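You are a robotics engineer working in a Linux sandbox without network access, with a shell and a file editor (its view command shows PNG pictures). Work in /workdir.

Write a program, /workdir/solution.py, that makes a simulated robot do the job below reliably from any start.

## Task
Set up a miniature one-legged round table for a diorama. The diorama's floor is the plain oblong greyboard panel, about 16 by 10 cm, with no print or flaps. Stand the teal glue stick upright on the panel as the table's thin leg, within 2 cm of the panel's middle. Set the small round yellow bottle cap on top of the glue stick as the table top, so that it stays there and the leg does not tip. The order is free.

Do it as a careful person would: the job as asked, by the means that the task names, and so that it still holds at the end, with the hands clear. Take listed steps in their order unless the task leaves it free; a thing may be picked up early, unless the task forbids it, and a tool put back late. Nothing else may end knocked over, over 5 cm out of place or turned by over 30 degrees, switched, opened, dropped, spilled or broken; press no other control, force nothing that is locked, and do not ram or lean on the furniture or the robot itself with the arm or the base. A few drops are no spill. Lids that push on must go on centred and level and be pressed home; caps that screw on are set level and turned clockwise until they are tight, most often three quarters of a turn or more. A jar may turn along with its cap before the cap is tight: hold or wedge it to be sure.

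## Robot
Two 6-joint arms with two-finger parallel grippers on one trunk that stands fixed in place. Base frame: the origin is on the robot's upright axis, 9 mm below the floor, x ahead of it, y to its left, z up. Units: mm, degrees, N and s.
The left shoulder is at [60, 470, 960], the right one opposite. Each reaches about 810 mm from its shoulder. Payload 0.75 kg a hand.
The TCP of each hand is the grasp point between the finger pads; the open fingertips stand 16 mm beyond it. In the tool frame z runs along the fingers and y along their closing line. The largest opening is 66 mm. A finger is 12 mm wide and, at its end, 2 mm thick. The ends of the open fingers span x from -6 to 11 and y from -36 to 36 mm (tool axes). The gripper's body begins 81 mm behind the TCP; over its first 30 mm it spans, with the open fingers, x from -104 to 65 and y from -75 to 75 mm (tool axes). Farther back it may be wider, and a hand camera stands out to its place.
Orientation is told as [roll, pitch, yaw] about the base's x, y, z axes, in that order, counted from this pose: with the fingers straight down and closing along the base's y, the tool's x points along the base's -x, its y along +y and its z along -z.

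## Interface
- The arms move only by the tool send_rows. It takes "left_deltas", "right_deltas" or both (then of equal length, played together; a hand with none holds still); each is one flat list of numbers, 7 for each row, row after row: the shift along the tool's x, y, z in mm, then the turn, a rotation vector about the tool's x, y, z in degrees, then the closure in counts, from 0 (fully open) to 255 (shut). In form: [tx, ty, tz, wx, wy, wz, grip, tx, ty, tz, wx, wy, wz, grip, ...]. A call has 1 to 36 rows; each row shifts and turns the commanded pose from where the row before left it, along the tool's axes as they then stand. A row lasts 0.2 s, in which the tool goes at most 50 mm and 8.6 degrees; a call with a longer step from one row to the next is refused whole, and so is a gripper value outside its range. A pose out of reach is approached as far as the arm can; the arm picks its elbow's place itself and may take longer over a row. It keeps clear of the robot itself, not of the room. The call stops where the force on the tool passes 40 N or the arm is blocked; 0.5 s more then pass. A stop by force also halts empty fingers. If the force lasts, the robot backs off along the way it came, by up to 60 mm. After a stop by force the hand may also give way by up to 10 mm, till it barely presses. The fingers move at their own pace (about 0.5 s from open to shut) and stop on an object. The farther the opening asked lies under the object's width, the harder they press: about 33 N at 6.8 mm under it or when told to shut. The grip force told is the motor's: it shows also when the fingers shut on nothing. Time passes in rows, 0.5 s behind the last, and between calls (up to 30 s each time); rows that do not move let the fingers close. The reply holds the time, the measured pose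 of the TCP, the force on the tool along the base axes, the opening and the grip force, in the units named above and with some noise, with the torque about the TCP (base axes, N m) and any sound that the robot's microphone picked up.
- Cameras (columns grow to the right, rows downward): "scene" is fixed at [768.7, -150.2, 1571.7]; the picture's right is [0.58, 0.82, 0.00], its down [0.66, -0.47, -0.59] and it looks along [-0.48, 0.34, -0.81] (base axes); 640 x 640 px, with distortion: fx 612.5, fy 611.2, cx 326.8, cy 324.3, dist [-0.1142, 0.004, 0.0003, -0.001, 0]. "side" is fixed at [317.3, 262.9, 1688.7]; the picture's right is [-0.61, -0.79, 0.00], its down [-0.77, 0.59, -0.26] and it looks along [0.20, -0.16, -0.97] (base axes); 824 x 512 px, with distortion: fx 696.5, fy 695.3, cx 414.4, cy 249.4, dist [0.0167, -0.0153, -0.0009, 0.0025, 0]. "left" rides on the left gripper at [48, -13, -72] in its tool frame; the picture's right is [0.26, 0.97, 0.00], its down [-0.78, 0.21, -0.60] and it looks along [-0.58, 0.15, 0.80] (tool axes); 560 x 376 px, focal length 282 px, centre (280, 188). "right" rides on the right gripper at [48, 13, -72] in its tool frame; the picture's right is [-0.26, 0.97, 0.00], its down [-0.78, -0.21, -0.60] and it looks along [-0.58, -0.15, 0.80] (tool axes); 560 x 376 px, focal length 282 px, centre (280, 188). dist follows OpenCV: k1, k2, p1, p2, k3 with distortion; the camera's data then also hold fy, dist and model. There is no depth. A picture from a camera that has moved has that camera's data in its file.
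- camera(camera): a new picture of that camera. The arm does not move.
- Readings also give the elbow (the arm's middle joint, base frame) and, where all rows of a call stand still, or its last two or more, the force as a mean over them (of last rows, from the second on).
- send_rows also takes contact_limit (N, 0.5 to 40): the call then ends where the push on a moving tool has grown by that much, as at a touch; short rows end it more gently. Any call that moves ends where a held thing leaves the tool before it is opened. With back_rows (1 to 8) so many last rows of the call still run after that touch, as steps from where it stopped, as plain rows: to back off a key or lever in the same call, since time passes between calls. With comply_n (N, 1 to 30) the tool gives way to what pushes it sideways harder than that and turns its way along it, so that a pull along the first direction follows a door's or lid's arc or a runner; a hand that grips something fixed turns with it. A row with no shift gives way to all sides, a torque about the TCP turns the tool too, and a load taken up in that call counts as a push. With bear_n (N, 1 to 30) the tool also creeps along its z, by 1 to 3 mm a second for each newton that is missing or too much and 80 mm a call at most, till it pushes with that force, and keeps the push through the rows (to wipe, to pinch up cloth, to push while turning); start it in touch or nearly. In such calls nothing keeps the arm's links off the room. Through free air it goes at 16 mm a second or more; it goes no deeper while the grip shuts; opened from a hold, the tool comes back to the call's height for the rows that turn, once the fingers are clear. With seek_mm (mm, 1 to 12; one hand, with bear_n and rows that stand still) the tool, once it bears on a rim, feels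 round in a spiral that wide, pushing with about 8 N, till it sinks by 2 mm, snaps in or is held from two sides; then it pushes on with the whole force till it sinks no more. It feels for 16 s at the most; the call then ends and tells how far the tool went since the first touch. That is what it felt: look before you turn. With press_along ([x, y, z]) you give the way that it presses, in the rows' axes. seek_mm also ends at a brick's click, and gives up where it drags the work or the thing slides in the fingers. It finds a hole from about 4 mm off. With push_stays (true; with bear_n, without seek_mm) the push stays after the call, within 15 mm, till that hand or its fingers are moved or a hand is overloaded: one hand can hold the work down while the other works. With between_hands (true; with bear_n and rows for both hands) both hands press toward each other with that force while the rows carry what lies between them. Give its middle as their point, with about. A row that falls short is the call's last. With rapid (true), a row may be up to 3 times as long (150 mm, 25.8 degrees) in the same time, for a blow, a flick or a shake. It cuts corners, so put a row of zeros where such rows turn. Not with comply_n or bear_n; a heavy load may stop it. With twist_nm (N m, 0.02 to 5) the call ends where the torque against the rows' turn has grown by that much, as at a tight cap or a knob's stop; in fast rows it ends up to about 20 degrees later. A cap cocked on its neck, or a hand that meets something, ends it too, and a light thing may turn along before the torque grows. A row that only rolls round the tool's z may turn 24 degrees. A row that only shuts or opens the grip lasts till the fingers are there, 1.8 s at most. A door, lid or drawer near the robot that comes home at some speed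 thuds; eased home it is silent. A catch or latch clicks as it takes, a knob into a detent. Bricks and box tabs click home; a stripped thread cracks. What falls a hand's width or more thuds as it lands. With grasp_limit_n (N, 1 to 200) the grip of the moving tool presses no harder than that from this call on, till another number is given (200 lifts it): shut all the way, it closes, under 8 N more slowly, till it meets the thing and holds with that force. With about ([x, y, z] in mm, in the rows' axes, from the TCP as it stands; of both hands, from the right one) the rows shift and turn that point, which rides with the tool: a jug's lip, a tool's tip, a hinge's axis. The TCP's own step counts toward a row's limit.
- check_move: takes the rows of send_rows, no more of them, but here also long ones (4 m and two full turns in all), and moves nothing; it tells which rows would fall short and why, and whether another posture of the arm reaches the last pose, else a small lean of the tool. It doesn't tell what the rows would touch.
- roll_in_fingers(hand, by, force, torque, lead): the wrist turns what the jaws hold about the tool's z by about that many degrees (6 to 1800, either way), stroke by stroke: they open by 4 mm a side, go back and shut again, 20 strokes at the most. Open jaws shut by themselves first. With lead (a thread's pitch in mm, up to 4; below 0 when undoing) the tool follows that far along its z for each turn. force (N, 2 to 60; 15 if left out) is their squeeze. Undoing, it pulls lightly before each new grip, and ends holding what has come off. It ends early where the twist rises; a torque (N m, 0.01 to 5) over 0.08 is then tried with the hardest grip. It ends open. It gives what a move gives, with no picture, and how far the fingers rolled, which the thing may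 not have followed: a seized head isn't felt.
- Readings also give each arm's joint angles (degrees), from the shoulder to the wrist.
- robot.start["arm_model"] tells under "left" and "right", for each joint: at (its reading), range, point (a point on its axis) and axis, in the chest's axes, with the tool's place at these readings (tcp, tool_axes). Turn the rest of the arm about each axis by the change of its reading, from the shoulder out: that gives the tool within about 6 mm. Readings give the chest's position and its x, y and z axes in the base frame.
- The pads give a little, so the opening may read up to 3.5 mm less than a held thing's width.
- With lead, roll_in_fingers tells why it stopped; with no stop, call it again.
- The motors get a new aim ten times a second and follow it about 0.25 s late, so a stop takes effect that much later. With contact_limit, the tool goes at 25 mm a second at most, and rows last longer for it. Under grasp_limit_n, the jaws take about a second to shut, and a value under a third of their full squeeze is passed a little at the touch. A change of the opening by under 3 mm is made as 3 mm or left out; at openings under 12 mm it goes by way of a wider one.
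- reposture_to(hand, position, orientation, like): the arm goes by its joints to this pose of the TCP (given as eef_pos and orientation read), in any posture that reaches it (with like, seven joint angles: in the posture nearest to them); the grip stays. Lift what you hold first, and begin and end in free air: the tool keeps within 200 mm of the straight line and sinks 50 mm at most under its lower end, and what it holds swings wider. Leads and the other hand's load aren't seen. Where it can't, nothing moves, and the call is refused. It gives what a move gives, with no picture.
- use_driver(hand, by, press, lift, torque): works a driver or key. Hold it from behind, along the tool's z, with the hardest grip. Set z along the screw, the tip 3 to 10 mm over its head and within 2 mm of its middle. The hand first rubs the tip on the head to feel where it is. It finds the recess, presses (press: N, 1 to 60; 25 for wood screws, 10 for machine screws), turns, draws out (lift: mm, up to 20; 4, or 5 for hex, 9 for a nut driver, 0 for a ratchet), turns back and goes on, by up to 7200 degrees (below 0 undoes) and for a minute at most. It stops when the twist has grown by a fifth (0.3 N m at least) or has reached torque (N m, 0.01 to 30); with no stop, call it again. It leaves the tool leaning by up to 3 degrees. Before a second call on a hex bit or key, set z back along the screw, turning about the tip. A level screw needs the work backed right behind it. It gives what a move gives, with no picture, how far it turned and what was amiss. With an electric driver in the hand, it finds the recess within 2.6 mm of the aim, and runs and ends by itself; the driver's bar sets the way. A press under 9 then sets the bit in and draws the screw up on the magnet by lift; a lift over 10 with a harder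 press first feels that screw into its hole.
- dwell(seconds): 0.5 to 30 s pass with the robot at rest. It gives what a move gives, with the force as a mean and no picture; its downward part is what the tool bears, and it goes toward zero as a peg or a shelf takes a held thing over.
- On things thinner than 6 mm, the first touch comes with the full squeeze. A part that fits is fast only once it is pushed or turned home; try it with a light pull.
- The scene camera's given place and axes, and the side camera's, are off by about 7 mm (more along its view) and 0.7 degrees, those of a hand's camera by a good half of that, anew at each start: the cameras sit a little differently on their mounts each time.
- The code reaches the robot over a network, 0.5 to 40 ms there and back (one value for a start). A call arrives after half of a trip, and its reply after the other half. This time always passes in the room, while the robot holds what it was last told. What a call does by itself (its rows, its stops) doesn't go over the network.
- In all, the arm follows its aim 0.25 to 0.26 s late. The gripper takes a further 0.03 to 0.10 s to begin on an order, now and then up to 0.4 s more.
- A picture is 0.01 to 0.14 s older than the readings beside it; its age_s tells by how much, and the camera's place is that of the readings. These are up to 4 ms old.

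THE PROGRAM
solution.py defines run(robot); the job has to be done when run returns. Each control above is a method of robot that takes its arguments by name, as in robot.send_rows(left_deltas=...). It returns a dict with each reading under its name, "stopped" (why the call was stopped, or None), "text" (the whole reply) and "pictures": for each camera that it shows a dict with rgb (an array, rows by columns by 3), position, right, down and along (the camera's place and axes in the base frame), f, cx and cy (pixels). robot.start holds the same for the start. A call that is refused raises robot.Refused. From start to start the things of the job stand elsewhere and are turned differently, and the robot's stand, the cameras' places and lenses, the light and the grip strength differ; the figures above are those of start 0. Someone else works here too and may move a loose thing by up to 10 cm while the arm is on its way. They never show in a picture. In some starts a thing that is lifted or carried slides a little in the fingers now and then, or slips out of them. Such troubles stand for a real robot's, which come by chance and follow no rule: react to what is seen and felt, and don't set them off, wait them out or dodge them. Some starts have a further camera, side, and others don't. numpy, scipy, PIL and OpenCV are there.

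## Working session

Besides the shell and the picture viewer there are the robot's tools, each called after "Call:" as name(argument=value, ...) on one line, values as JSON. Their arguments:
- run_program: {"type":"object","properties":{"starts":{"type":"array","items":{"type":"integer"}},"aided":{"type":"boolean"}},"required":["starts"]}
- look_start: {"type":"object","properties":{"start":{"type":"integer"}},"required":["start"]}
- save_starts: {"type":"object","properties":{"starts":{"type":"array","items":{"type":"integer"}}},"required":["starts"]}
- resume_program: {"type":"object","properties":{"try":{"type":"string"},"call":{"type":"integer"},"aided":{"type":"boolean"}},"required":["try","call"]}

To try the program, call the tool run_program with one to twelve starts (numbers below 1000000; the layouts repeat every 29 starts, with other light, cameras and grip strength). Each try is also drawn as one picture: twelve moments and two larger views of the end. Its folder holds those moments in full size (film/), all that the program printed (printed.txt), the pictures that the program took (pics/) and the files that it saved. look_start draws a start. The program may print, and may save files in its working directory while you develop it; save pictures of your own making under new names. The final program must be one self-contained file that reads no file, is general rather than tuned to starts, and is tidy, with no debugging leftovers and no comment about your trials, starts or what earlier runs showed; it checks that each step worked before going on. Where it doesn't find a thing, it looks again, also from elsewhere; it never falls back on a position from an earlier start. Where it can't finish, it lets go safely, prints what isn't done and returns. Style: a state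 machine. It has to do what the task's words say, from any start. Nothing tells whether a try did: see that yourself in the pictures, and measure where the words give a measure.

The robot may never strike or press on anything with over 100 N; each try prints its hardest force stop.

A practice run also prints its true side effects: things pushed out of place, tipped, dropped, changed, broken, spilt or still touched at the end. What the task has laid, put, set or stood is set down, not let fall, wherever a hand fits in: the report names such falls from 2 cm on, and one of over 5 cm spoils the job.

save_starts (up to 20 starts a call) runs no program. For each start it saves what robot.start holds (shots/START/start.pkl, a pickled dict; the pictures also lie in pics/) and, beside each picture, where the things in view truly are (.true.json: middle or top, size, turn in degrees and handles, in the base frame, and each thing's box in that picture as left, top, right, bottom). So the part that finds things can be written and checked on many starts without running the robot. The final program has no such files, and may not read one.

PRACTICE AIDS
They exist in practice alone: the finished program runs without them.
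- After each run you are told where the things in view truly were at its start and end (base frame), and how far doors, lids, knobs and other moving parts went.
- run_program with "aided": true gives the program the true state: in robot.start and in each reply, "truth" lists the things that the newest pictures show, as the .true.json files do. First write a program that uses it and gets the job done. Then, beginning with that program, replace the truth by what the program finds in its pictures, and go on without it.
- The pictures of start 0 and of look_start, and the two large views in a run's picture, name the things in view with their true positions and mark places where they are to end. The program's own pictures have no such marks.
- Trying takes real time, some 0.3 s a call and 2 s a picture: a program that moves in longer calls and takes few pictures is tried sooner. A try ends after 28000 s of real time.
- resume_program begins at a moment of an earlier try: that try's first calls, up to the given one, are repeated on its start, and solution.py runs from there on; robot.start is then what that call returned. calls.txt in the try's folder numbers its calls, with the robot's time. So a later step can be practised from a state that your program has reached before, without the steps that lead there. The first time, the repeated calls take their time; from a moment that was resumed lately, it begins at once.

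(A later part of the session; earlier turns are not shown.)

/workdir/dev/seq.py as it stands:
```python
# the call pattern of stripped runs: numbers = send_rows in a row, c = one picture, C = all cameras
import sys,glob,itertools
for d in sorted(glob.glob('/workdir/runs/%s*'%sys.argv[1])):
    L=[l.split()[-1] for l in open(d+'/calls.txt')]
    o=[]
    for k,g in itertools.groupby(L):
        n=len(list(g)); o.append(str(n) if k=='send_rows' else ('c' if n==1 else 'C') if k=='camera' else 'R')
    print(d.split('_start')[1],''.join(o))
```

Call:
run_program(starts=[315357,805739,602103,585983,32210,595348,673230,701485,350089,91737,323546,366692])

```text
start 315357: the program ran to its end; ended at 156 s after 115 calls; force stops 0; side effects: none; picture: runs/033_start315357/film.png
truly, at the start (base frame, mm): glue stick middle [459.0, 220.0, 857.0], turned -7.0 degrees; greyboard panel middle [523.0, 22.0, 810.0], turned 178.0 degrees; lid middle [566.0, -96.0, 815.0], turned 88.0 degrees; lot stamp middle [639.0, 353.0, 846.0], turned 178.0 degrees; water bottle middle [519.0, 598.0, 915.0], turned -138.0 degrees; blank wall middle [732.0, 308.0, 809.0], turned to 0.0 degrees (shut 0.0, open 90.0); blank wall middle [733.0, 308.0, 811.0], turned to 0.0 degrees (shut 0.0, open 90.0); blank wall middle [734.0, 313.0, 812.0], turned to 0.0 degrees (shut 0.0, open 90.0); blank wall middle [735.0, 314.0, 814.0], turned to 0.0 degrees (shut 0.0, open 90.0); greyboard blank middle [800.0, 319.0, 812.0], turned 95.0 degrees; greyboard blank middle [801.0, 321.0, 814.0], turned 96.0 degrees; blank wall middle [790.0, 383.0, 811.0], turned to -0.0 degrees (shut 0.0, open 90.0); blank wall middle [806.0, 253.0, 812.0], turned to 0.0 degrees (shut 0.0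, open 90.0); blank wall middle [808.0, 255.0, 814.0], turned to 0.0 degrees (shut 0.0, open 90.0); blank wall middle [794.0, 387.0, 814.0], turned to -0.0 degrees (shut 0.0, open 90.0); blank wall middle [805.0, 249.0, 809.0], turned to 0.0 degrees (shut 0.0, open 90.0)
truly, at the end (base frame, mm): glue stick middle [522.0, 19.0, 859.0], turned -95.0 degrees; greyboard panel middle [523.0, 22.0, 810.0], turned 178.0 degrees; lid middle [522.0, 20.0, 904.0], turned 76.0 degrees; grey cord middle [556.0, -389.0, 811.0]; water bottle middle [519.0, 598.0, 915.0], turned -138.0 degrees
truly, parts that move: blank wall turns from 0 (shut) to 90 (open) degrees: 0 at the start, 0 to 0 on the way, 0 at the end; blank wall turns from 0 (shut) to 90 (open) degrees: 0 at the start, 0 to 0 on the way, 0 at the end; blank wall turns from 0 (shut) to 90 (open) degrees: 0 at the start, 0 to 0 on the way, 0 at the end; blank wall turns from 0 (shut) to 90 (open) degrees: 0 at the start, 0 to 0 on the way, 0 at the end; blank wall turns from 0 (shut) to 90 (open) degrees: -0 at the start, -0 to -0 on the way, -0 at the end; blank wall turns from 0 (shut) to 90 (open) degrees: 0 at the start, 0 to 0 on the way, 0 at the end; blank wall turns from 0 (shut) to 90 (open) degrees: 0 at the start, 0 to 0 on the way, 0 at the end; blank wall turns from 0 (shut) to 90 (open) degrees: -0 at the start, -0 to -0 on the way, -0 at the end
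Done: the stick stands 2 mm from the panel's middle with the cap on top.

start 805739: the program ran to its end; ended at 144 s after 93 calls; force stops 0; side effects: none; picture: runs/033_start805739/film.png
truly, at the start (base frame, mm): glue stick middle [610.0, 80.0, 846.0], turned -67.0 degrees; greyboard panel middle [429.0, -76.0, 801.0], turned 58.0 degrees; lid middle [535.0, -267.0, 806.0], turned 89.0 degrees; water bottle middle [592.0, 312.0, 906.0], turned -144.0 degrees; lot stamp middle [605.0, 182.0, 837.0], turned 179.0 degrees
truly, at the end (base frame, mm): glue stick middle [429.0, -76.0, 848.0], turned -86.0 degrees; greyboard panel middle [429.0, -76.0, 801.0], turned 58.0 degrees; lid middle [428.0, -77.0, 890.0], turned 138.0 degrees; water bottle middle [592.0, 312.0, 906.0], turned -144.0 degrees; grey cord middle [559.0, -366.0, 802.0]; lot stamp middle [605.0, 182.0, 837.0], turned 179.0 degrees
truly, parts that move: tape roll turns from 0 (shut) to 360 (open) degrees: 0 at the start, 0 to 0 on the way, 0 at the end; blank wall turns from 0 (shut) to 90 (open) degrees: 0 at the start, 0 to 0 on the way, 0 at the end; blank wall turns from 0 (shut) to 90 (open) degrees: 0 at the start, 0 to 0 on the way, 0 at the end; blank wall turns from 0 (shut) to 90 (open) degrees: 0 at the start, 0 to 0 on the way, 0 at the end; blank wall turns from 0 (shut) to 90 (open) degrees: 0 at the start, 0 to 0 on the way, 0 at the end; blank wall turns from 0 (shut) to 90 (open) degrees: 0 at the start, 0 to 0 on the way, 0 at the end; blank wall turns from 0 (shut) to 90 (open) degrees: 0 at the start, 0 to 0 on the way, 0 at the end; blank wall turns from 0 (shut) to 90 (open) degrees: 0 at the start, 0 to 0 on the way, 0 at the end
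Done: the stick stands 1 mm from the panel's middle with the cap on top.

start 602103: the program ran to its end; ended at 376 s after 205 calls; force stops 0; side effects: none; picture: runs/033_start602103/film.png
truly, at the start (base frame, mm): glue stick middle [436.0, 98.0, 820.0], turned 60.0 degrees; greyboard panel middle [569.0, 17.0, 810.0], turned 50.0 degrees; lid middle [402.0, -197.0, 815.0], turned 86.0 degrees; lot stamp middle [493.0, 248.0, 846.0], turned 176.0 degrees; water bottle middle [460.0, 459.0, 915.0], turned 170.0 degrees; blank wall middle [660.0, -148.0, 809.0], turned to 0.0 degrees (shut 0.0, open 90.0); tape roll middle [767.0, 50.0, 881.0], turned to 0.0 degrees (shut 0.0, open 360.0)
truly, at the end (base frame, mm): glue stick middle [571.0, 5.0, 860.0], turned -138.0 degrees; greyboard panel middle [569.0, 17.0, 810.0], turned 50.0 degrees; lid middle [571.0, 4.0, 905.0], turned -170.0 degrees; water bottle middle [460.0, 459.0, 915.0], turned 170.0 degrees; lot stamp middle [493.0, 248.0, 846.0], turned 176.0 degrees
truly, parts that move: blank wall turns from 0 (shut) to 90 (open) degrees: 0 at the start, 0 to 0 on the way, 0 at the end; tape roll turns from 0 (shut) to 360 (open) degrees: 0 at the start, 0 to 0 on the way, 0 at the end; blank wall turns from 0 (shut) to 90 (open) degrees: 0 at the start, 0 to 0 on the way, 0 at the end; blank wall turns from 0 (shut) to 90 (open) degrees: 0 at the start, 0 to 0 on the way, 0 at the end; blank wall turns from 0 (shut) to 90 (open) degrees: 0 at the start, 0 to 0 on the way, 0 at the end; blank wall turns from 0 (shut) to 90 (open) degrees: 0 at the start, 0 to 0 on the way, 0 at the end; blank wall turns from 0 (shut) to 90 (open) degrees: 0 at the start, 0 to 0 on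 the way, 0 at the end; blank wall turns from 0 (shut) to 90 (open) degrees: 0 at the start, 0 to 0 on the way, 0 at the end
Setback in APPROACH: the glue stick is not seen where it was
Done: the stick stands 12 mm from the panel's middle with the cap on top.

start 585983: the program ran to its end; ended at 310 s after 163 calls; force stops 0; side effects: none; picture: runs/033_start585983/film.png
truly, at the start (base frame, mm): glue stick middle [483.0, 226.0, 810.0], turned -177.0 degrees; greyboard panel middle [437.0, 56.0, 798.0], turned -21.0 degrees; lid middle [518.0, -107.0, 804.0], turned 85.0 degrees; water bottle middle [472.0, 456.0, 904.0], turned 168.0 degrees; blank wall middle [638.0, -154.0, 798.0], turned to 0.0 degrees (shut 0.0, open 90.0); lot stamp middle [620.0, 335.0, 835.0], turned 175.0 degrees; greyboard blank middle [703.0, -167.0, 798.0], turned 79.0 degrees; blank wall middle [716.0, -102.0, 798.0], turned to 0.0 degrees (shut 0.0, open 90.0); blank wall middle [690.0, -232.0, 798.0], turned to 0.0 degrees (shut 0.0, open 90.0); blank wall middle [710.0, 275.0, 798.0], turned to 0.0 degrees (shut 0.0, open 90.0); blank wall middle [711.0, 276.0, 800.0], turned to 0.0 degrees (shut 0.0, open 90.0); blank wall middle [712.0, 280.0, 801.0], turned to 0.0 degrees (shut 0.0, open 90.0); blank wall middle [713.0, 281.0, 803.0], turned to 0.0 degrees (shut 0.0, open 90.0); grey cord middle [499.0, -442.0, 799.0]; tape roll middle [751.0, 41.0, 869.0], turned to 0.0 degrees (shut 0.0, open 360.0)
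truly, at the end (base frame, mm): glue stick middle [434.0, 53.0, 851.0], turned -13.0 degrees; greyboard panel middle [437.0, 56.0, 798.0], turned -21.0 degrees; lid middle [435.0, 54.0, 899.0], turned 66.0 degrees; water bottle middle [472.0, 456.0, 904.0], turned 168.0 degrees; grey cord middle [499.0, -442.0, 799.0]; lot stamp middle [620.0, 335.0, 835.0], turned 175.0 degrees; long lilac cover middle [484.0, -686.0, 949.0], turned 127.0 degrees; long lilac cover middle [487.0, -695.0, 976.0], turned 127.0 degrees; long lilac cover middle [482.0, -691.0, 957.0], turned 127.0 degrees; long lilac cover middle [485.0, -691.0, 959.0], turned 127.0 degrees; long lilac cover middle [487.0, -695.0, 971.0], turned 127.0 degrees; long lilac cover middle [483.0, -685.0, 942.0], turned 127.0 degrees; long lilac cover middle [482.0, -681.0, 933.0], turned 127.0 degrees; long lilac cover middle [483.0, -686.0, 945.0], turned 127.0 degrees; long lilac cover middle [486.0, -694.0, 966.0], turned 127.0 degrees; long lilac cover middle [481.0, -679.0, 925.0], turned 127.0 degrees
truly, parts that move: blank wall turns from 0 (shut) to 90 (open) degrees: 0 at the start, 0 to 0 on the way, 0 at the end; blank wall turns from 0 (shut) to 90 (open) degrees: 0 at the start, 0 to 0 on the way, 0 at the end; blank wall turns from 0 (shut) to 90 (open) degrees: 0 at the start, 0 to 0 on the way, 0 at the end; blank wall turns from 0 (shut) to 90 (open) degrees: 0 at the start, 0 to 0 on the way, 0 at the end; blank wall turns from 0 (shut) to 90 (open) degrees: 0 at the start, 0 to 0 on the way, 0 at the end; blank wall turns from 0 (shut) to 90 (open) degrees: 0 at the start, 0 to 0 on the way, 0 at the end; blank wall turns from 0 (shut) to 90 (open) degrees: 0 at the start, 0 to 0 on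 the way, 0 at the end; tape roll turns from 0 (shut) to 360 (open) degrees: 0 at the start, 0 to 0 on the way, 0 at the end
Setback in APPROACH: the glue stick is not seen where it was
Done: the stick stands 4 mm from the panel's middle with the cap on top.

start 32210: the program ran to its end; ended at 378 s after 225 calls; force stops 0; side effects: none; picture: runs/033_start32210/film.png
truly, at the start (base frame, mm): glue stick middle [467.0, 250.0, 815.0], turned 85.0 degrees; greyboard panel middle [495.0, 76.0, 805.0], turned 113.0 degrees; lid middle [449.0, -144.0, 810.0], turned 95.0 degrees; lot stamp middle [469.0, 310.0, 841.0], turned -175.0 degrees; blank wall middle [607.0, 373.0, 804.0], turned to 0.0 degrees (shut 0.0, open 90.0); blank wall middle [608.0, 374.0, 806.0], turned to 0.0 degrees (shut 0.0, open 90.0); blank wall middle [608.0, 379.0, 807.0], turned to 0.0 degrees (shut 0.0, open 90.0); blank wall middle [609.0, 380.0, 809.0], turned to 0.0 degrees (shut 0.0, open 90.0); water bottle middle [368.0, 589.0, 910.0], turned -27.0 degrees; tape roll middle [691.0, 150.0, 876.0], turned to 0.0 degrees (shut 0.0, open 360.0); blank wall middle [616.0, -62.0, 804.0], turned to 0.0 degrees (shut 0.0, open 90.0); blank wall middle [687.0, 328.0, 807.0], turned to 0.0 degrees (shut 0.0, open 90.0); blank wall middle [686.0, 324.0, 804.0], turned to 0.0 degrees (shut 0.0, open 90.0); blank wall middle [688.0, 330.0, 809.0], turned to 0.0 degrees (shut 0.0, open 90.0); blank wall middle [689.0, 326.0, 806.0], turned to 0.0 degrees (shut 0.0, open 90.0); grey cord middle [530.0, -321.0, 806.0]
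truly, at the end (base frame, mm): glue stick middle [495.0, 76.0, 857.0], turned 136.0 degrees; greyboard panel middle [495.0, 76.0, 805.0], turned 113.0 degrees; lid middle [495.0, 76.0, 904.0], turned 125.0 degrees; lot stamp middle [469.0, 310.0, 841.0], turned -175.0 degrees; water bottle middle [368.0, 589.0, 910.0], turned -27.0 degrees; grey cord middle [530.0, -321.0, 806.0]
truly, parts that move: blank wall turns from 0 (shut) to 90 (open) degrees: 0 at the start, 0 to 0 on the way, 0 at the end; blank wall turns from 0 (shut) to 90 (open) degrees: 0 at the start, 0 to 0 on the way, 0 at the end; blank wall turns from 0 (shut) to 90 (open) degrees: 0 at the start, 0 to 0 on the way, 0 at the end; blank wall turns from 0 (shut) to 90 (open) degrees: 0 at the start, 0 to 0 on the way, 0 at the end; tape roll turns from 0 (shut) to 360 (open) degrees: 0 at the start, 0 to 0 on the way, 0 at the end; blank wall turns from 0 (shut) to 90 (open) degrees: 0 at the start, 0 to 0 on the way, 0 at the end; blank wall turns from 0 (shut) to 90 (open) degrees: 0 at the start, 0 to 0 on the way, 0 at the end; blank wall turns from 0 (shut) to 90 (open) degrees: 0 at the start, 0 to 0 on the way, 0 at the end
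Setback in APPROACH: the glue stick is not seen where it was
Done: the stick stands 1 mm from the panel's middle with the cap on top.

start 595348: the program ran to its end; ended at 242 s after 175 calls; force stops 0; side effects: none; picture: runs/033_start595348/film.png
truly, at the start (base frame, mm): glue stick middle [546.0, 243.0, 811.0], turned -99.0 degrees; greyboard panel middle [462.0, 69.0, 799.0], turned 178.0 degrees; lid middle [569.0, -48.0, 805.0], turned 92.0 degrees; lot stamp middle [617.0, 404.0, 836.0], turned -178.0 degrees; water bottle middle [583.0, 484.0, 905.0], turned -5.0 degrees; grey cord middle [610.0, -338.0, 800.0]; blank wall middle [693.0, -34.0, 799.0], turned to 0.0 degrees (shut 0.0, open 90.0); tape roll middle [781.0, 173.0, 870.0], turned to 0.0 degrees (shut 0.0, open 360.0); blank wall middle [754.0, -105.0, 799.0], turned to 0.0 degrees (shut 0.0, open 90.0)
truly, at the end (base frame, mm): glue stick middle [462.0, 70.0, 851.0], turned -14.0 degrees; greyboard panel middle [462.0, 69.0, 799.0], turned 178.0 degrees; lid middle [463.0, 70.0, 898.0], turned 120.0 degrees
truly, parts that move: blank wall turns from 0 (shut) to 90 (open) degrees: 0 at the start, 0 to 0 on the way, 0 at the end; tape roll turns from 0 (shut) to 360 (open) degrees: 0 at the start, 0 to 0 on the way, 0 at the end; blank wall turns from 0 (shut) to 90 (open) degrees: 0 at the start, 0 to 0 on the way, 0 at the end; blank wall turns from 0 (shut) to 90 (open) degrees: 0 at the start, 0 to 0 on the way, 0 at the end; blank wall turns from 0 (shut) to 90 (open) degrees: 0 at the start, 0 to 0 on the way, 0 at the end; blank wall turns from 0 (shut) to 90 (open) degrees: 0 at the start, 0 to 0 on the way, 0 at the end; blank wall turns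 from 0 (shut) to 90 (open) degrees: 0 at the start, 0 to 0 on the way, 0 at the end; blank wall turns from 0 (shut) to 90 (open) degrees: 0 at the start, 0 to 0 on the way, 0 at the end
Setback in APPROACH: the glue stick is not seen where it was
Done: the stick stands 2 mm from the panel's middle with the cap on top.

start 673230: the program ran to its end; ended at 232 s after 187 calls; force stops 0; side effects: none; picture: runs/033_start673230/film.png
truly, at the start (base frame, mm): glue stick middle [460.0, 218.0, 847.0], turned 84.0 degrees; greyboard panel middle [509.0, -127.0, 802.0], turned 5.0 degrees; lid middle [505.0, -216.0, 807.0], turned 86.0 degrees; water bottle middle [533.0, 322.0, 907.0], turned -139.0 degrees; lot stamp middle [592.0, 229.0, 838.0], turned 176.0 degrees; blank wall middle [636.0, -100.0, 802.0], turned to 0.0 degrees (shut 0.0, open 90.0); grey cord middle [527.0, -396.0, 803.0]; blank wall middle [691.0, -176.0, 802.0], turned to 0.0 degrees (shut 0.0, open 90.0); greyboard blank middle [702.0, -111.0, 802.0], turned 80.0 degrees
truly, at the end (base frame, mm): glue stick middle [508.0, -127.0, 849.0], turned -8.0 degrees; greyboard panel middle [509.0, -127.0, 802.0], turned 5.0 degrees; lid middle [507.0, -127.0, 891.0], turned 85.0 degrees; water bottle middle [533.0, 322.0, 907.0], turned -139.0 degrees; grey cord middle [527.0, -396.0, 803.0]; long lilac cover middle [503.0, -646.0, 980.0], turned 129.0 degrees; long lilac cover middle [500.0, -637.0, 953.0], turned 129.0 degrees; long lilac cover middle [499.0, -642.0, 960.0], turned 129.0 degrees; long lilac cover middle [501.0, -642.0, 963.0], turned 129.0 degrees; long lilac cover middle [503.0, -646.0, 975.0], turned 129.0 degrees; long lilac cover middle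 [502.0, -645.0, 970.0], turned 129.0 degrees; long lilac cover middle [499.0, -636.0, 946.0], turned 129.0 degrees; long lilac cover middle [499.0, -637.0, 948.0], turned 129.0 degrees; long lilac cover middle [504.0, -648.0, 977.0], turned 128.0 degrees; long lilac cover middle [505.0, -649.0, 982.0], turned 129.0 degrees; long lilac cover middle [498.0, -632.0, 936.0], turned 128.0 degrees
truly, parts that move: blank wall turns from 0 (shut) to 90 (open) degrees: 0 at the start, 0 to 0 on the way, 0 at the end; blank wall turns from 0 (shut) to 90 (open) degrees: 0 at the start, 0 to 0 on the way, 0 at the end; blank wall turns from 0 (shut) to 90 (open) degrees: 0 at the start, 0 to 0 on the way, 0 at the end; tape roll turns from 0 (shut) to 360 (open) degrees: 0 at the start, 0 to 0 on the way, 0 at the end; blank wall turns from 0 (shut) to 90 (open) degrees: 0 at the start, 0 to 0 on the way, 0 at the end; blank wall turns from 0 (shut) to 90 (open) degrees: 0 at the start, 0 to 0 on the way, 0 at the end; blank wall turns from 0 (shut) to 90 (open) degrees: 0 at the start, 0 to 0 on the way, 0 at the end; blank wall turns from 0 (shut) to 90 (open) degrees: 0 at the start, 0 to 0 on the way, 0 at the end
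Done: the stick stands 1 mm from the panel's middle with the cap on top.

start 701485: the program ran to its end; ended at 328 s after 210 calls; force stops 0; side effects: none; picture: runs/033_start701485/film.png
truly, at the start (base frame, mm): glue stick middle [426.0, 151.0, 815.0], turned 63.0 degrees; greyboard panel middle [551.0, 79.0, 804.0], turned 78.0 degrees; lid middle [503.0, -196.0, 810.0], turned 93.0 degrees; lot stamp middle [540.0, 256.0, 841.0], turned -177.0 degrees; grey cord middle [528.0, -359.0, 805.0]; blank wall middle [620.0, -60.0, 804.0], turned to 0.0 degrees (shut 0.0, open 90.0); tape roll middle [704.0, 149.0, 875.0], turned to 0.0 degrees (shut 0.0, open 360.0); water bottle middle [502.0, 489.0, 910.0], turned 20.0 degrees; blank wall middle [683.0, -130.0, 804.0], turned to 0.0 degrees (shut 0.0, open 90.0)
truly, at the end (base frame, mm): glue stick middle [554.0, 80.0, 853.0], turned 138.0 degrees; greyboard panel middle [551.0, 79.0, 804.0], turned 78.0 degrees; lid middle [553.0, 79.0, 898.0], turned 85.0 degrees; water bottle middle [502.0, 489.0, 910.0], turned 20.0 degrees; grey cord middle [528.0, -359.0, 805.0]; lot stamp middle [540.0, 256.0, 841.0], turned -177.0 degrees; long lilac cover middle [535.0, -597.0, 905.0], turned 135.0 degrees; long lilac cover middle [536.0, -592.0, 898.0], turned 135.0 degrees; long lilac cover middle [538.0, -595.0, 902.0], turned 135.0 degrees; long lilac cover middle [537.0, -592.0, 895.0], turned 135.0 degrees; long lilac cover middle [537.0, -595.0, 900.0], turned 135.0 degrees; long lilac cover middle [535.0, -590.0, 888.0], turned 135.0 degrees; long lilac cover middle [537.0, -592.0, 890.0], turned 135.0 degrees; long lilac cover middle [536.0, -589.0, 886.0], turned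 135.0 degrees; long lilac cover middle [537.0, -589.0, 883.0], turned 136.0 degrees; long lilac cover middle [534.0, -585.0, 876.0], turned 135.0 degrees
truly, parts that move: blank wall turns from 0 (shut) to 90 (open) degrees: 0 at the start, 0 to 0 on the way, 0 at the end; tape roll turns from 0 (shut) to 360 (open) degrees: 0 at the start, 0 to 0 on the way, 0 at the end; blank wall turns from 0 (shut) to 90 (open) degrees: 0 at the start, 0 to 0 on the way, 0 at the end; blank wall turns from 0 (shut) to 90 (open) degrees: 0 at the start, 0 to 0 on the way, 0 at the end; blank wall turns from 0 (shut) to 90 (open) degrees: 0 at the start, 0 to 0 on the way, 0 at the end; blank wall turns from 0 (shut) to 90 (open) degrees: 0 at the start, 0 to 0 on the way, 0 at the end; blank wall turns from 0 (shut) to 90 (open) degrees: 0 at the start, 0 to 0 on the way, 0 at the end; blank wall turns from 0 (shut) to 90 (open) degrees: 0 at the start, 0 to 0 on the way, 0 at the end
Setback in GRASP: the left arm was stopped (stopped in row 5 (left hand): the held thing left the tool; the commanded pose is now the measured one)
Setback in GRASP: the left arm was stopped (stopped in row 5 (left hand): the held thing left the tool; the commanded pose is now the measured one)
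Done: the stick stands 3 mm from the panel's middle with the cap on top.

start 350089: the program ran to its end; ended at 147 s after 106 calls; force stops 0; side effects: none; picture: runs/033_start350089/film.png
truly, at the start (base frame, mm): glue stick middle [433.0, 195.0, 842.0], turned 51.0 degrees; greyboard panel middle [482.0, 45.0, 796.0], turned -104.0 degrees; lid middle [367.0, -168.0, 801.0], turned 85.0 degrees; water bottle middle [535.0, 369.0, 901.0], turned 132.0 degrees; lot stamp middle [469.0, 275.0, 832.0], turned 175.0 degrees; blank wall middle [708.0, 310.0, 800.0], turned to 0.0 degrees (shut 0.0, open 90.0); blank wall middle [707.0, 309.0, 798.0], turned to 0.0 degrees (shut 0.0, open 90.0); blank wall middle [706.0, 304.0, 797.0], turned to 0.0 degrees (shut 0.0, open 90.0); blank wall middle [705.0, 304.0, 795.0], turned to 0.0 degrees (shut 0.0, open 90.0); blank wall middle [634.0, -125.0, 795.0], turned to 0.0 degrees (shut 0.0, open 90.0); blank wall middle [767.0, 375.0, 797.0], turned to -0.0 degrees (shut 0.0, open 90.0); greyboard blank middle [774.0, 313.0, 800.0], turned 92.0 degrees; blank wall middle [772.0, 379.0, 800.0], turned to -0.0 degrees (shut 0.0, open 90.0); blank wall middle [771.0, 377.0, 798.0], turned to -0.0 degrees (shut 0.0, open 90.0); grey cord middle [450.0, -430.0, 796.0]; blank wall middle [775.0, 245.0, 798.0], turned to 0.0 degrees (shut 0.0, open 90.0)
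truly, at the end (base frame, mm): glue stick middle [483.0, 44.0, 844.0], turned 32.0 degrees; greyboard panel middle [482.0, 45.0, 796.0], turned -104.0 degrees; lid middle [483.0, 45.0, 887.0], turned -178.0 degrees; water bottle middle [535.0, 369.0, 901.0], turned 132.0 degrees; lot stamp middle [469.0, 275.0, 832.0], turned 175.0 degrees; grey cord middle [450.0, -430.0, 796.0]; long lilac cover middle [484.0, -667.0, 973.0], turned 127.0 degrees; long lilac cover middle [482.0, -658.0, 947.0], turned 127.0 degrees; long lilac cover middle [480.0, -663.0, 954.0], turned 128.0 degrees; long lilac cover middle [482.0, -663.0, 956.0], turned 127.0 degrees; long lilac cover middle [485.0, -667.0, 968.0], turned 127.0 degrees; long lilac cover middle [484.0, -666.0, 963.0], turned 127.0 degrees; long lilac cover middle [481.0, -657.0, 939.0], turned 127.0 degrees; long lilac cover middle [481.0, -658.0, 942.0], turned 127.0 degrees; long lilac cover middle [485.0, -669.0, 971.0], turned 127.0 degrees; long lilac cover middle [487.0, -670.0, 976.0], turned 127.0 degrees
truly, parts that move: blank wall turns from 0 (shut) to 90 (open) degrees: 0 at the start, 0 to 0 on the way, 0 at the end; blank wall turns from 0 (shut) to 90 (open) degrees: 0 at the start, 0 to 0 on the way, 0 at the end; blank wall turns from 0 (shut) to 90 (open) degrees: 0 at the start, 0 to 0 on the way, 0 at the end; blank wall turns from 0 (shut) to 90 (open) degrees: 0 at the start, 0 to 0 on the way, 0 at the end; blank wall turns from 0 (shut) to 90 (open) degrees: 0 at the start, 0 to 0 on the way, 0 at the end; blank wall turns from 0 (shut) to 90 (open) degrees: -0 at the start, -0 to -0 on the way, -0 at the end; blank wall turns from 0 (shut) to 90 (open) degrees: -0 at the start, -0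 to -0 on the way, -0 at the end; blank wall turns from 0 (shut) to 90 (open) degrees: -0 at the start, -0 to -0 on the way, -0 at the end
Done: the stick stands 1 mm from the panel's middle with the cap on top.

start 91737: the program ran to its end; ended at 142 s after 92 calls; force stops 0; side effects: none; picture: runs/033_start91737/film.png
truly, at the start (base frame, mm): glue stick middle [522.0, 229.0, 804.0], turned -135.0 degrees; greyboard panel middle [428.0, 183.0, 793.0], turned 2.0 degrees; lid middle [495.0, 0.0, 799.0], turned 86.0 degrees; water bottle middle [487.0, 487.0, 899.0], turned 143.0 degrees; lot stamp middle [590.0, 444.0, 830.0], turned 176.0 degrees; blank wall middle [612.0, -109.0, 793.0], turned to 0.0 degrees (shut 0.0, open 90.0); blank wall middle [679.0, 327.0, 798.0], turned to 0.0 degrees (shut 0.0, open 90.0); blank wall middle [678.0, 326.0, 796.0], turned to 0.0 degrees (shut 0.0, open 90.0); blank wall middle [677.0, 321.0, 795.0], turned to 0.0 degrees (shut 0.0, open 90.0); blank wall middle [675.0, 321.0, 793.0], turned to 0.0 degrees (shut 0.0, open 90.0); blank wall middle [689.0, -56.0, 793.0], turned to 0.0 degrees (shut 0.0, open 90.0); greyboard blank middle [677.0, -121.0, 793.0], turned 80.0 degrees; blank wall middle [737.0, 393.0, 795.0], turned to -0.0 degrees (shut 0.0, open 90.0); blank wall middle [741.0, 397.0, 798.0], turned to -0.0 degrees (shut 0.0, open 90.0); blank wall middle [741.0, 395.0, 796.0], turned to -0.0 degrees (shut 0.0, open 90.0); blank wall middle [665.0, -186.0, 793.0], turned to 0.0 degrees (shut 0.0, open 90.0)
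truly, at the end (base frame, mm): glue stick middle [428.0, 181.0, 846.0], turned 140.0 degrees; greyboard panel middle [429.0, 184.0, 793.0], turned 2.0 degrees; lid middle [429.0, 181.0, 895.0], turned 152.0 degrees; water bottle middle [487.0, 487.0, 899.0], turned 143.0 degrees; grey cord middle [498.0, -404.0, 794.0]; long lilac cover middle [470.0, -653.0, 971.0], turned 128.0 degrees; long lilac cover middle [467.0, -645.0, 945.0], turned 128.0 degrees; long lilac cover middle [465.0, -649.0, 952.0], turned 128.0 degrees; long lilac cover middle [467.0, -649.0, 954.0], turned 128.0 degrees; long lilac cover middle [470.0, -653.0, 966.0], turned 128.0 degrees; long lilac cover middle [469.0, -652.0, 961.0], turned 128.0 degrees; long lilac cover middle [466.0, -643.0, 937.0], turned 128.0 degrees; long lilac cover middle [466.0, -644.0, 940.0], turned 128.0 degrees; long lilac cover middle [472.0, -656.0, 974.0], turned 128.0 degrees; long lilac cover middle [471.0, -655.0, 969.0], turned 127.0 degrees; long lilac cover middle [471.0, -650.0, 957.0], turned 128.0 degrees
truly, parts that move: blank wall turns from 0 (shut) to 90 (open) degrees: 0 at the start, 0 to 0 on the way, 0 at the end; blank wall turns from 0 (shut) to 90 (open) degrees: 0 at the start, 0 to 0 on the way, 0 at the end; blank wall turns from 0 (shut) to 90 (open) degrees: 0 at the start, 0 to 0 on the way, 0 at the end; blank wall turns from 0 (shut) to 90 (open) degrees: 0 at the start, 0 to 0 on the way, 0 at the end; blank wall turns from 0 (shut) to 90 (open) degrees: 0 at the start, 0 to 0 on the way, 0 at the end; blank wall turns from 0 (shut) to 90 (open) degrees: 0 at the start, 0 to 0 on the way, 0 at the end; blank wall turns from 0 (shut) to 90 (open) degrees: -0 at the start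, -0 to -0 on the way, -0 at the end; blank wall turns from 0 (shut) to 90 (open) degrees: -0 at the start, -0 to -0 on the way, -0 at the end
Done: the stick stands 1 mm from the panel's middle with the cap on top.

start 323546: the program ran to its end; ended at 151 s after 106 calls; force stops 0; side effects: none; picture: runs/033_start323546/film.png
truly, at the start (base frame, mm): glue stick middle [416.0, 234.0, 857.0], turned 85.0 degrees; greyboard panel middle [487.0, 131.0, 810.0], turned -156.0 degrees; lid middle [393.0, -94.0, 816.0], turned 93.0 degrees; lot stamp middle [433.0, 359.0, 847.0], turned -177.0 degrees; water bottle middle [449.0, 620.0, 916.0], turned -98.0 degrees; blank wall middle [659.0, 420.0, 810.0], turned to 0.0 degrees (shut 0.0, open 90.0); blank wall middle [660.0, 420.0, 811.0], turned to 0.0 degrees (shut 0.0, open 90.0); blank wall middle [661.0, 425.0, 813.0], turned to 0.0 degrees (shut 0.0, open 90.0); blank wall middle [662.0, 426.0, 814.0], turned to 0.0 degrees (shut 0.0, open 90.0); tape roll middle [733.0, 193.0, 881.0], turned to 0.0 degrees (shut 0.0, open 360.0); blank wall middle [648.0, -15.0, 810.0], turned to 0.0 degrees (shut 0.0, open 90.0); blank wall middle [737.0, 371.0, 813.0], turned to 0.0 degrees (shut 0.0, open 90.0); blank wall middle [736.0, 367.0, 810.0], turned to 0.0 degrees (shut 0.0, open 90.0)
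truly, at the end (base frame, mm): glue stick middle [486.0, 132.0, 859.0], turned 80.0 degrees; greyboard panel middle [487.0, 131.0, 810.0], turned -156.0 degrees; lid middle [487.0, 132.0, 903.0], turned 53.0 degrees; lot stamp middle [433.0, 359.0, 847.0], turned -177.0 degrees; long lilac cover middle [573.0, -573.0, 988.0], turned 135.0 degrees; long lilac cover middle [569.0, -569.0, 968.0], turned 135.0 degrees; long lilac cover middle [569.0, -564.0, 961.0], turned 135.0 degrees; long lilac cover middle [571.0, -569.0, 971.0], turned 135.0 degrees; long lilac cover middle [574.0, -572.0, 983.0], turned 135.0 degrees; long lilac cover middle [573.0, -571.0, 978.0], turned 135.0 degrees; long lilac cover middle [575.0, -574.0, 985.0], turned 134.0 degrees; long lilac cover middle [576.0, -575.0, 990.0], turned 135.0 degrees; water bottle middle [449.0, 620.0, 916.0], turned -98.0 degrees; long lilac cover middle [569.0, -564.0, 956.0], turned 135.0 degrees; long lilac cover middle [569.0, -563.0, 954.0], turned 135.0 degrees; long lilac cover middle [574.0, -569.0, 973.0], turned 135.0 degrees
truly, parts that move: blank wall turns from 0 (shut) to 90 (open) degrees: 0 at the start, 0 to 0 on the way, 0 at the end; blank wall turns from 0 (shut) to 90 (open) degrees: 0 at the start, 0 to 0 on the way, 0 at the end; blank wall turns from 0 (shut) to 90 (open) degrees: 0 at the start, 0 to 0 on the way, 0 at the end; blank wall turns from 0 (shut) to 90 (open) degrees: 0 at the start, 0 to 0 on the way, 0 at the end; tape roll turns from 0 (shut) to 360 (open) degrees: 0 at the start, 0 to 0 on the way, 0 at the end; blank wall turns from 0 (shut) to 90 (open) degrees: 0 at the start, 0 to 0 on the way, 0 at the end; blank wall turns from 0 (shut) to 90 (open) degrees: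 0 at the start, 0 to 0 on the way, 0 at the end; blank wall turns from 0 (shut) to 90 (open) degrees: 0 at the start, 0 to 0 on the way, 0 at the end
Done: the stick stands 1 mm from the panel's middle with the cap on top.

start 366692: the program ran to its end; ended at 148 s after 95 calls; force stops 0; side effects: none; picture: runs/033_start366692/film.png
truly, at the start (base frame, mm): glue stick middle [512.0, 201.0, 843.0], turned 30.0 degrees; greyboard panel middle [569.0, 1.0, 793.0], turned 63.0 degrees; lid middle [569.0, -177.0, 799.0], turned 96.0 degrees; lot stamp middle [586.0, 277.0, 830.0], turned -174.0 degrees; water bottle middle [568.0, 471.0, 899.0], turned -48.0 degrees; tape roll middle [751.0, 213.0, 864.0], turned to 0.0 degrees (shut 0.0, open 360.0)
truly, at the end (base frame, mm): glue stick middle [568.0, 1.0, 845.0], turned -35.0 degrees; greyboard panel middle [569.0, 1.0, 793.0], turned 63.0 degrees; lid middle [568.0, 1.0, 892.0], turned 165.0 degrees; water bottle middle [568.0, 471.0, 899.0], turned -48.0 degrees; lot stamp middle [586.0, 277.0, 830.0], turned -174.0 degrees; long lilac cover middle [631.0, -560.0, 971.0], turned 138.0 degrees; long lilac cover middle [626.0, -557.0, 952.0], turned 138.0 degrees; long lilac cover middle [627.0, -552.0, 944.0], turned 138.0 degrees; long lilac cover middle [628.0, -556.0, 954.0], turned 138.0 degrees; long lilac cover middle [631.0, -560.0, 966.0], turned 138.0 degrees; long lilac cover middle [630.0, -559.0, 961.0], turned 138.0 degrees; long lilac cover middle [632.0, -561.0, 968.0], turned 137.0 degrees; long lilac cover middle [626.0, -552.0, 940.0], turned 138.0 degrees; long lilac cover middle [634.0, -562.0, 973.0], turned 138.0 degrees; long lilac cover middle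 [626.0, -551.0, 937.0], turned 138.0 degrees; long lilac cover middle [627.0, -557.0, 949.0], turned 138.0 degrees
truly, parts that move: tape roll turns from 0 (shut) to 360 (open) degrees: 0 at the start, 0 to 0 on the way, 0 at the end; blank wall turns from 0 (shut) to 90 (open) degrees: 0 at the start, 0 to 0 on the way, 0 at the end; blank wall turns from 0 (shut) to 90 (open) degrees: 0 at the start, 0 to 0 on the way, 0 at the end; blank wall turns from 0 (shut) to 90 (open) degrees: 0 at the start, 0 to 0 on the way, 0 at the end; blank wall turns from 0 (shut) to 90 (open) degrees: 0 at the start, 0 to 0 on the way, 0 at the end; blank wall turns from 0 (shut) to 90 (open) degrees: 0 at the start, 0 to 0 on the way, 0 at the end; blank wall turns from 0 (shut) to 90 (open) degrees: 0 at the start, 0 to 0 on the way, 0 at the end; blank wall turns from 0 (shut) to 90 (open) degrees: 0 at the start, 0 to 0 on the way, 0 at the end
Done: the stick stands 1 mm from the panel's middle with the cap on top.
```

```bash
cd /workdir && cmp solution.py bak/final2.py && wc -l solution.py && python dev/seq.py 033; ls runs | grep '^033'; cat runs/033_start701485/printed.txt; ls runs/*602103; cat runs/*602103/printed.txt
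```

```text
1704 solution.py
315357 R2C2c1c4c2C1c12C1c1c1c4c2C1C42c4C
32210 R2C3C4C4C3C2R2R1C1c1c4c2C1c9C1c1c4c2C1c12C1c1c4c2C1c11C1c1c4c2C1C16c1C29c4C
323546 R2C2c1c4c2C1C1c11C1c1c4c3C1C30c4C
350089 R2C3c1c4c2C1c10C1c1c4c2C1C36c4C
366692 R2C1c1c4c2C1C1c11C1c1c4c2C1C21c4C
585983 R2C3c1C2R2R1C2C3c1c4c4C1c12C2C3c1c4c2C1c11C2c1c4c2C1C20c5C
595348 R2C3C2R2R1C1c1c4c2C1c12C2C3c1c4c2C1C41c1C25c4C2C
602103 R2C2C4C4C3c1c4c2C1c9C1C2R2R1C1c1c4c3C1c1C1c10C1c1c4c2C1C1c10C1c1c4c2C1C22c4C
673230 R2C2c1c4c2C1C1c11C1c1c4c2C1c11C1c1c4c2C1C36c1C38c4C
701485 R2C2c1c4c2C1c10C1c1c4c3R2R1C1c1c4c3R2R1C1c1c4c2C1c11C1c1c4c2C1c11C2c1c4c2C1C34c4C
805739 R2C3c1c4c2C1c11C1c1c4c2C1C22c4C
91737 R2C2c1c4c2C1c9C2c1c4c2C1C23c4C
033_start315357
033_start32210
033_start323546
033_start350089
033_start366692
033_start585983
033_start595348
033_start602103
033_start673230
033_start701485
033_start805739
033_start91737
Setback in GRASP: the left arm was stopped (stopped in row 5 (left hand): the held thing left the tool; the commanded pose is now the measured one)
Setback in GRASP: the left arm was stopped (stopped in row 5 (left hand): the held thing left the tool; the commanded pose is now the measured one)
Done: the stick stands 3 mm from the panel's middle with the cap on top.
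calls.txt
film
film.png
pics
printed.txt
solution.py
Setback in APPROACH: the glue stick is not seen where it was
Done: the stick stands 12 mm from the panel's middle with the cap on top.
```

View /workdir/runs/033_start701485/film.png

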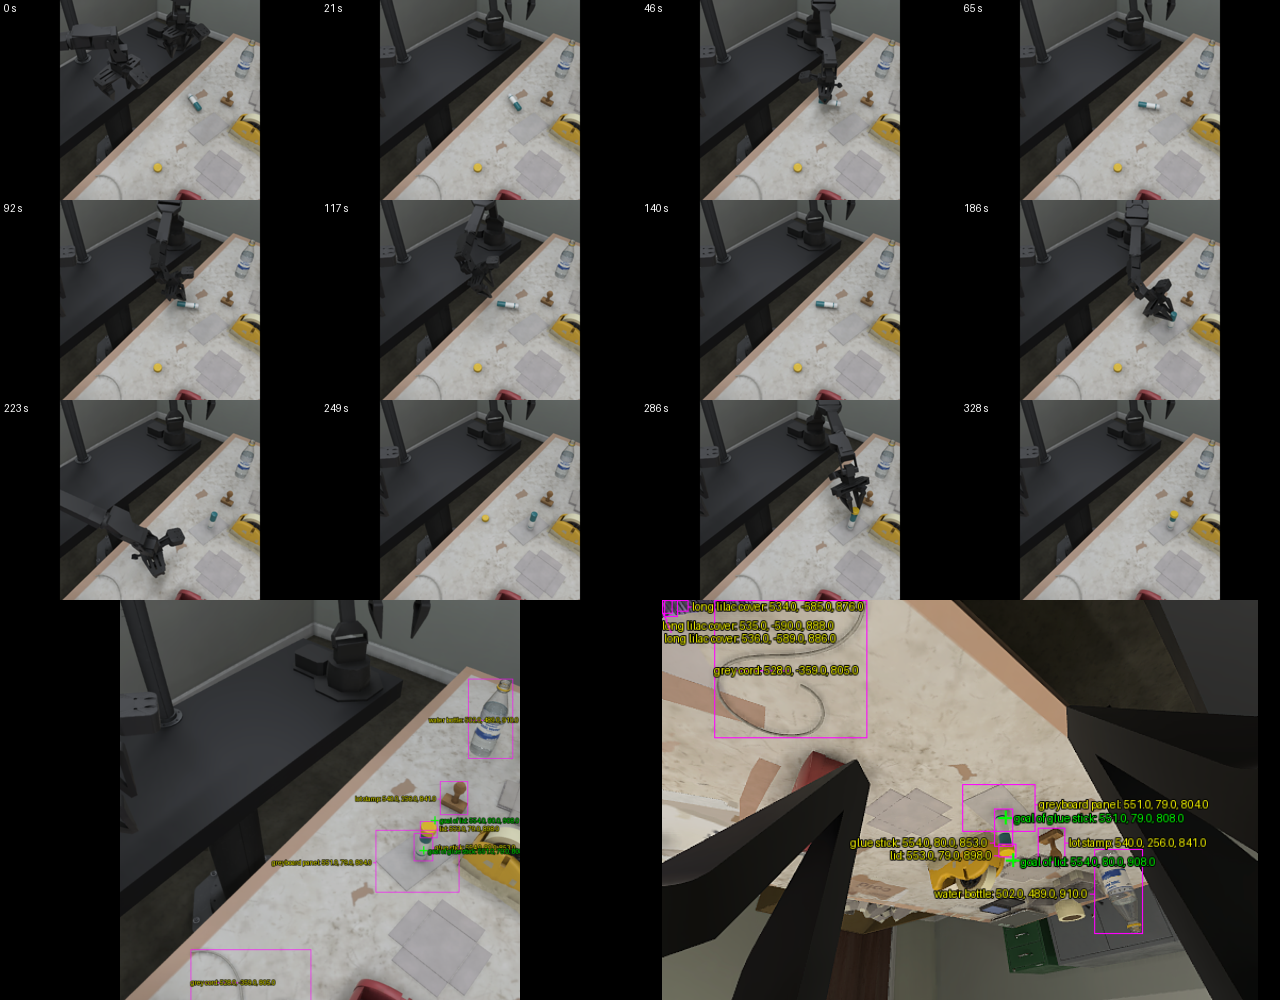

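View /workdir/runs/033_start602103/film.png

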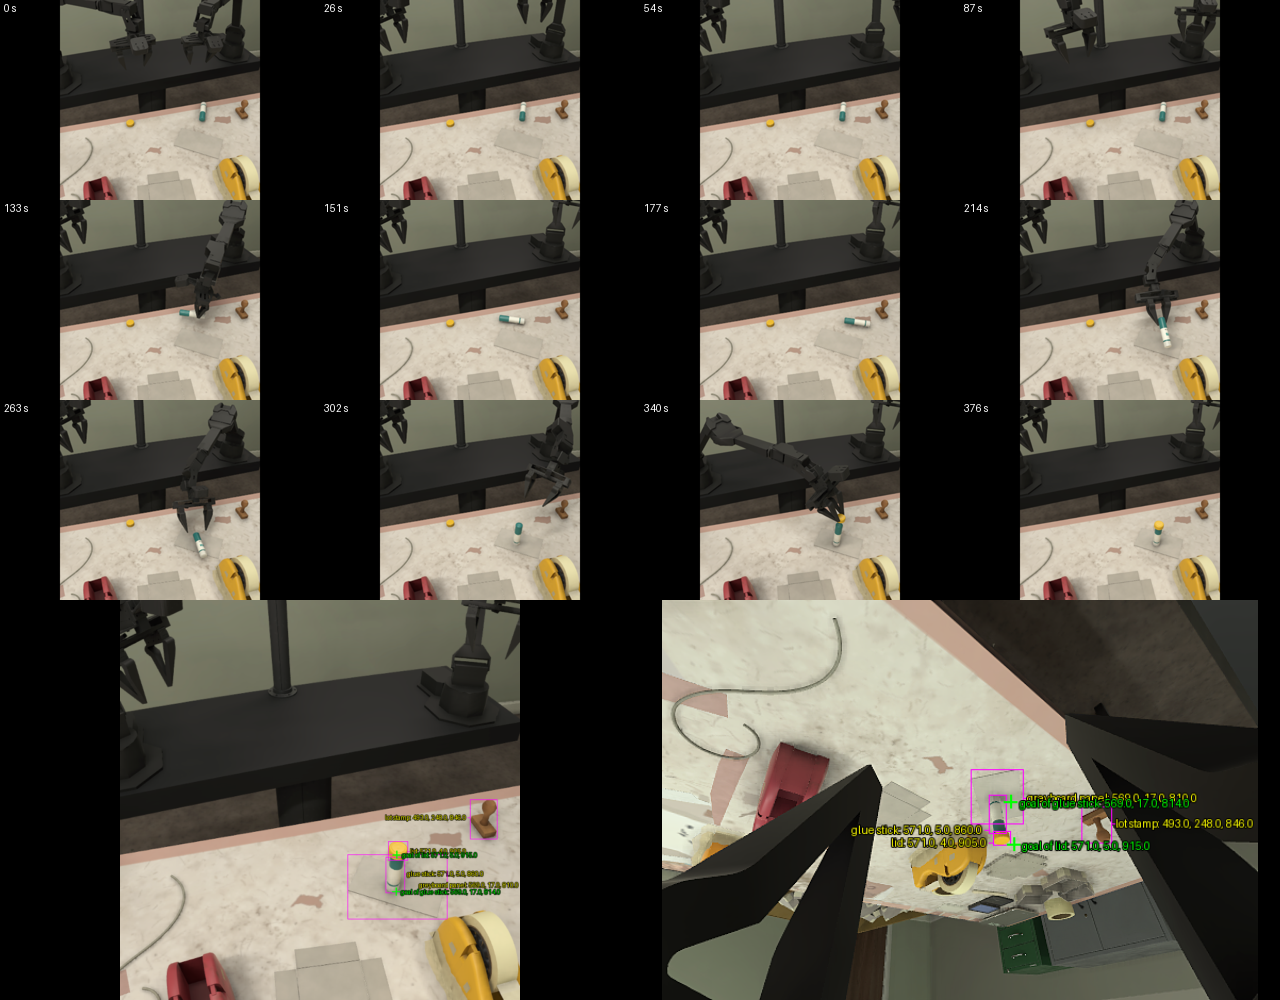

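```bash
cd /workdir && cat dev/seq.py; for r in 030 031; do echo == $r; python dev/seq.py $r; done; grep -h "" runs/03[013]_*/printed.txt | sed 's/[0-9]\+ mm/N mm/' | cut -c1-110 | sort | uniq -c; for d in runs/03[013]_*; do cmp -s $d/solution.py solution.py || echo differs $d; done
```

```text
# the call pattern of stripped runs: numbers = send_rows in a row, c = one picture, C = all cameras
import sys,glob,itertools
for d in sorted(glob.glob('/workdir/runs/%s*'%sys.argv[1])):
    L=[l.split()[-1] for l in open(d+'/calls.txt')]
    o=[]
    for k,g in itertools.groupby(L):
        n=len(list(g)); o.append(str(n) if k=='send_rows' else ('c' if n==1 else 'C') if k=='camera' else 'R')
    print(d.split('_start')[1],''.join(o))
== 030
186612 R2C3c1c4c3C1c11C1c1c4c3C1C28c4C
187214 R2C3c1c4c2C1c9C1c1c4c2C1C21c4C
201622 R2C2c1c4c2C1c11C1c1c4c2C1C30c4C
217998 R2C2C4C4C3c1c4c2C1c9C1c1c4c3C1c10C1c1c4c2C1C20c4C
223611 R2C3c1c4c2C1c9C1c1c4c2C1C14c5C
303904 R2C2c1c4c2C1c11C2C4C4C3c1c4c2C1c10C2c1c4c2C1C38c5C
327059 R2C3c1c4c3C1c11C1c1c4c3C1C37c4C
541410 R2C3C2R2R1C2C3c1c4c3C1c9C1c1c4c2C1c11C1c1c4c2C1C15c5C
623614 R2C2c1c4c2C1c11C1c1c4c2C1C47c4C
673129 R2C2c1c4c2C1c11C2c1c4c2C1C27c4C
858031 R2C3C4C4C3c1c4c3C1c10C1c1c4c2C1c10C1c1c4c3C1C31c4C
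861560 R2C4C4C4C3c1c4c2C1c11C1c1c4c2C1c10C1c1C4c2C1C14c4C
== 031
167463 R2C2c1c4c2C1c12C2C4C4C3c1c4c2C1c10C2c1c4c2C1C18c1C15c1C24c1C17c1C25c1C25c1C15c4C2c1c4c2C1C21c4C
186727 R2C3C4C4C3C1C2R2R1C2C4C4C3c1c4c2C1C1c10C2C3c1c4c2C1c11C1c1c4c2C1C23c4C
216083 R2C2c1c4c2C1c10C1c1c4c3C1c12C1c1c4c2C1c9C2c1c4c2C1C41c4C
279688 R2C2c1c4c2C1c11C1c1c4c2C1C28c1C33c1C31c4C
312916 R2C2c1c4c2C1c10C1c1c4c2C1C51c4C
344361 R2C3c1c4c2C1c10C1c1c4c2C1C12c4C
372235 R2C3C4C4C3c1c4c2C1c11C1c1c4c2C1c10C1c1c4c2C1c10C1c1c4c2C1C33c4C
393176 R2C3c1c4c2C1c10C1c1c4c2C1C33c1C15c5C
423273 R2C2c1c4c2C1c11C2c1c4c2C1C31c1C43c1C28c1C18c1C23c4C
49474 R2C2c1c4c2C1C1c10C1c1c4c2C1C23c1C17c1C13c4C
685272 R2C2c1c4c2C1c11C1c1c4c2C1C25c1C12c4C
90894 R2C3C4C4C3c1c4c2C1c10C1c1c4c2C1c9C1c1c4c2C1C15c4C
     36 Done: the stick stands N mm from the panel's middle with the cap on top.
      6 Setback in APPROACH: the glue stick is not seen where it was
      2 Setback in GRASP: the left arm was stopped (stopped in row 5 (left hand): the held thing left the tool; the co
```

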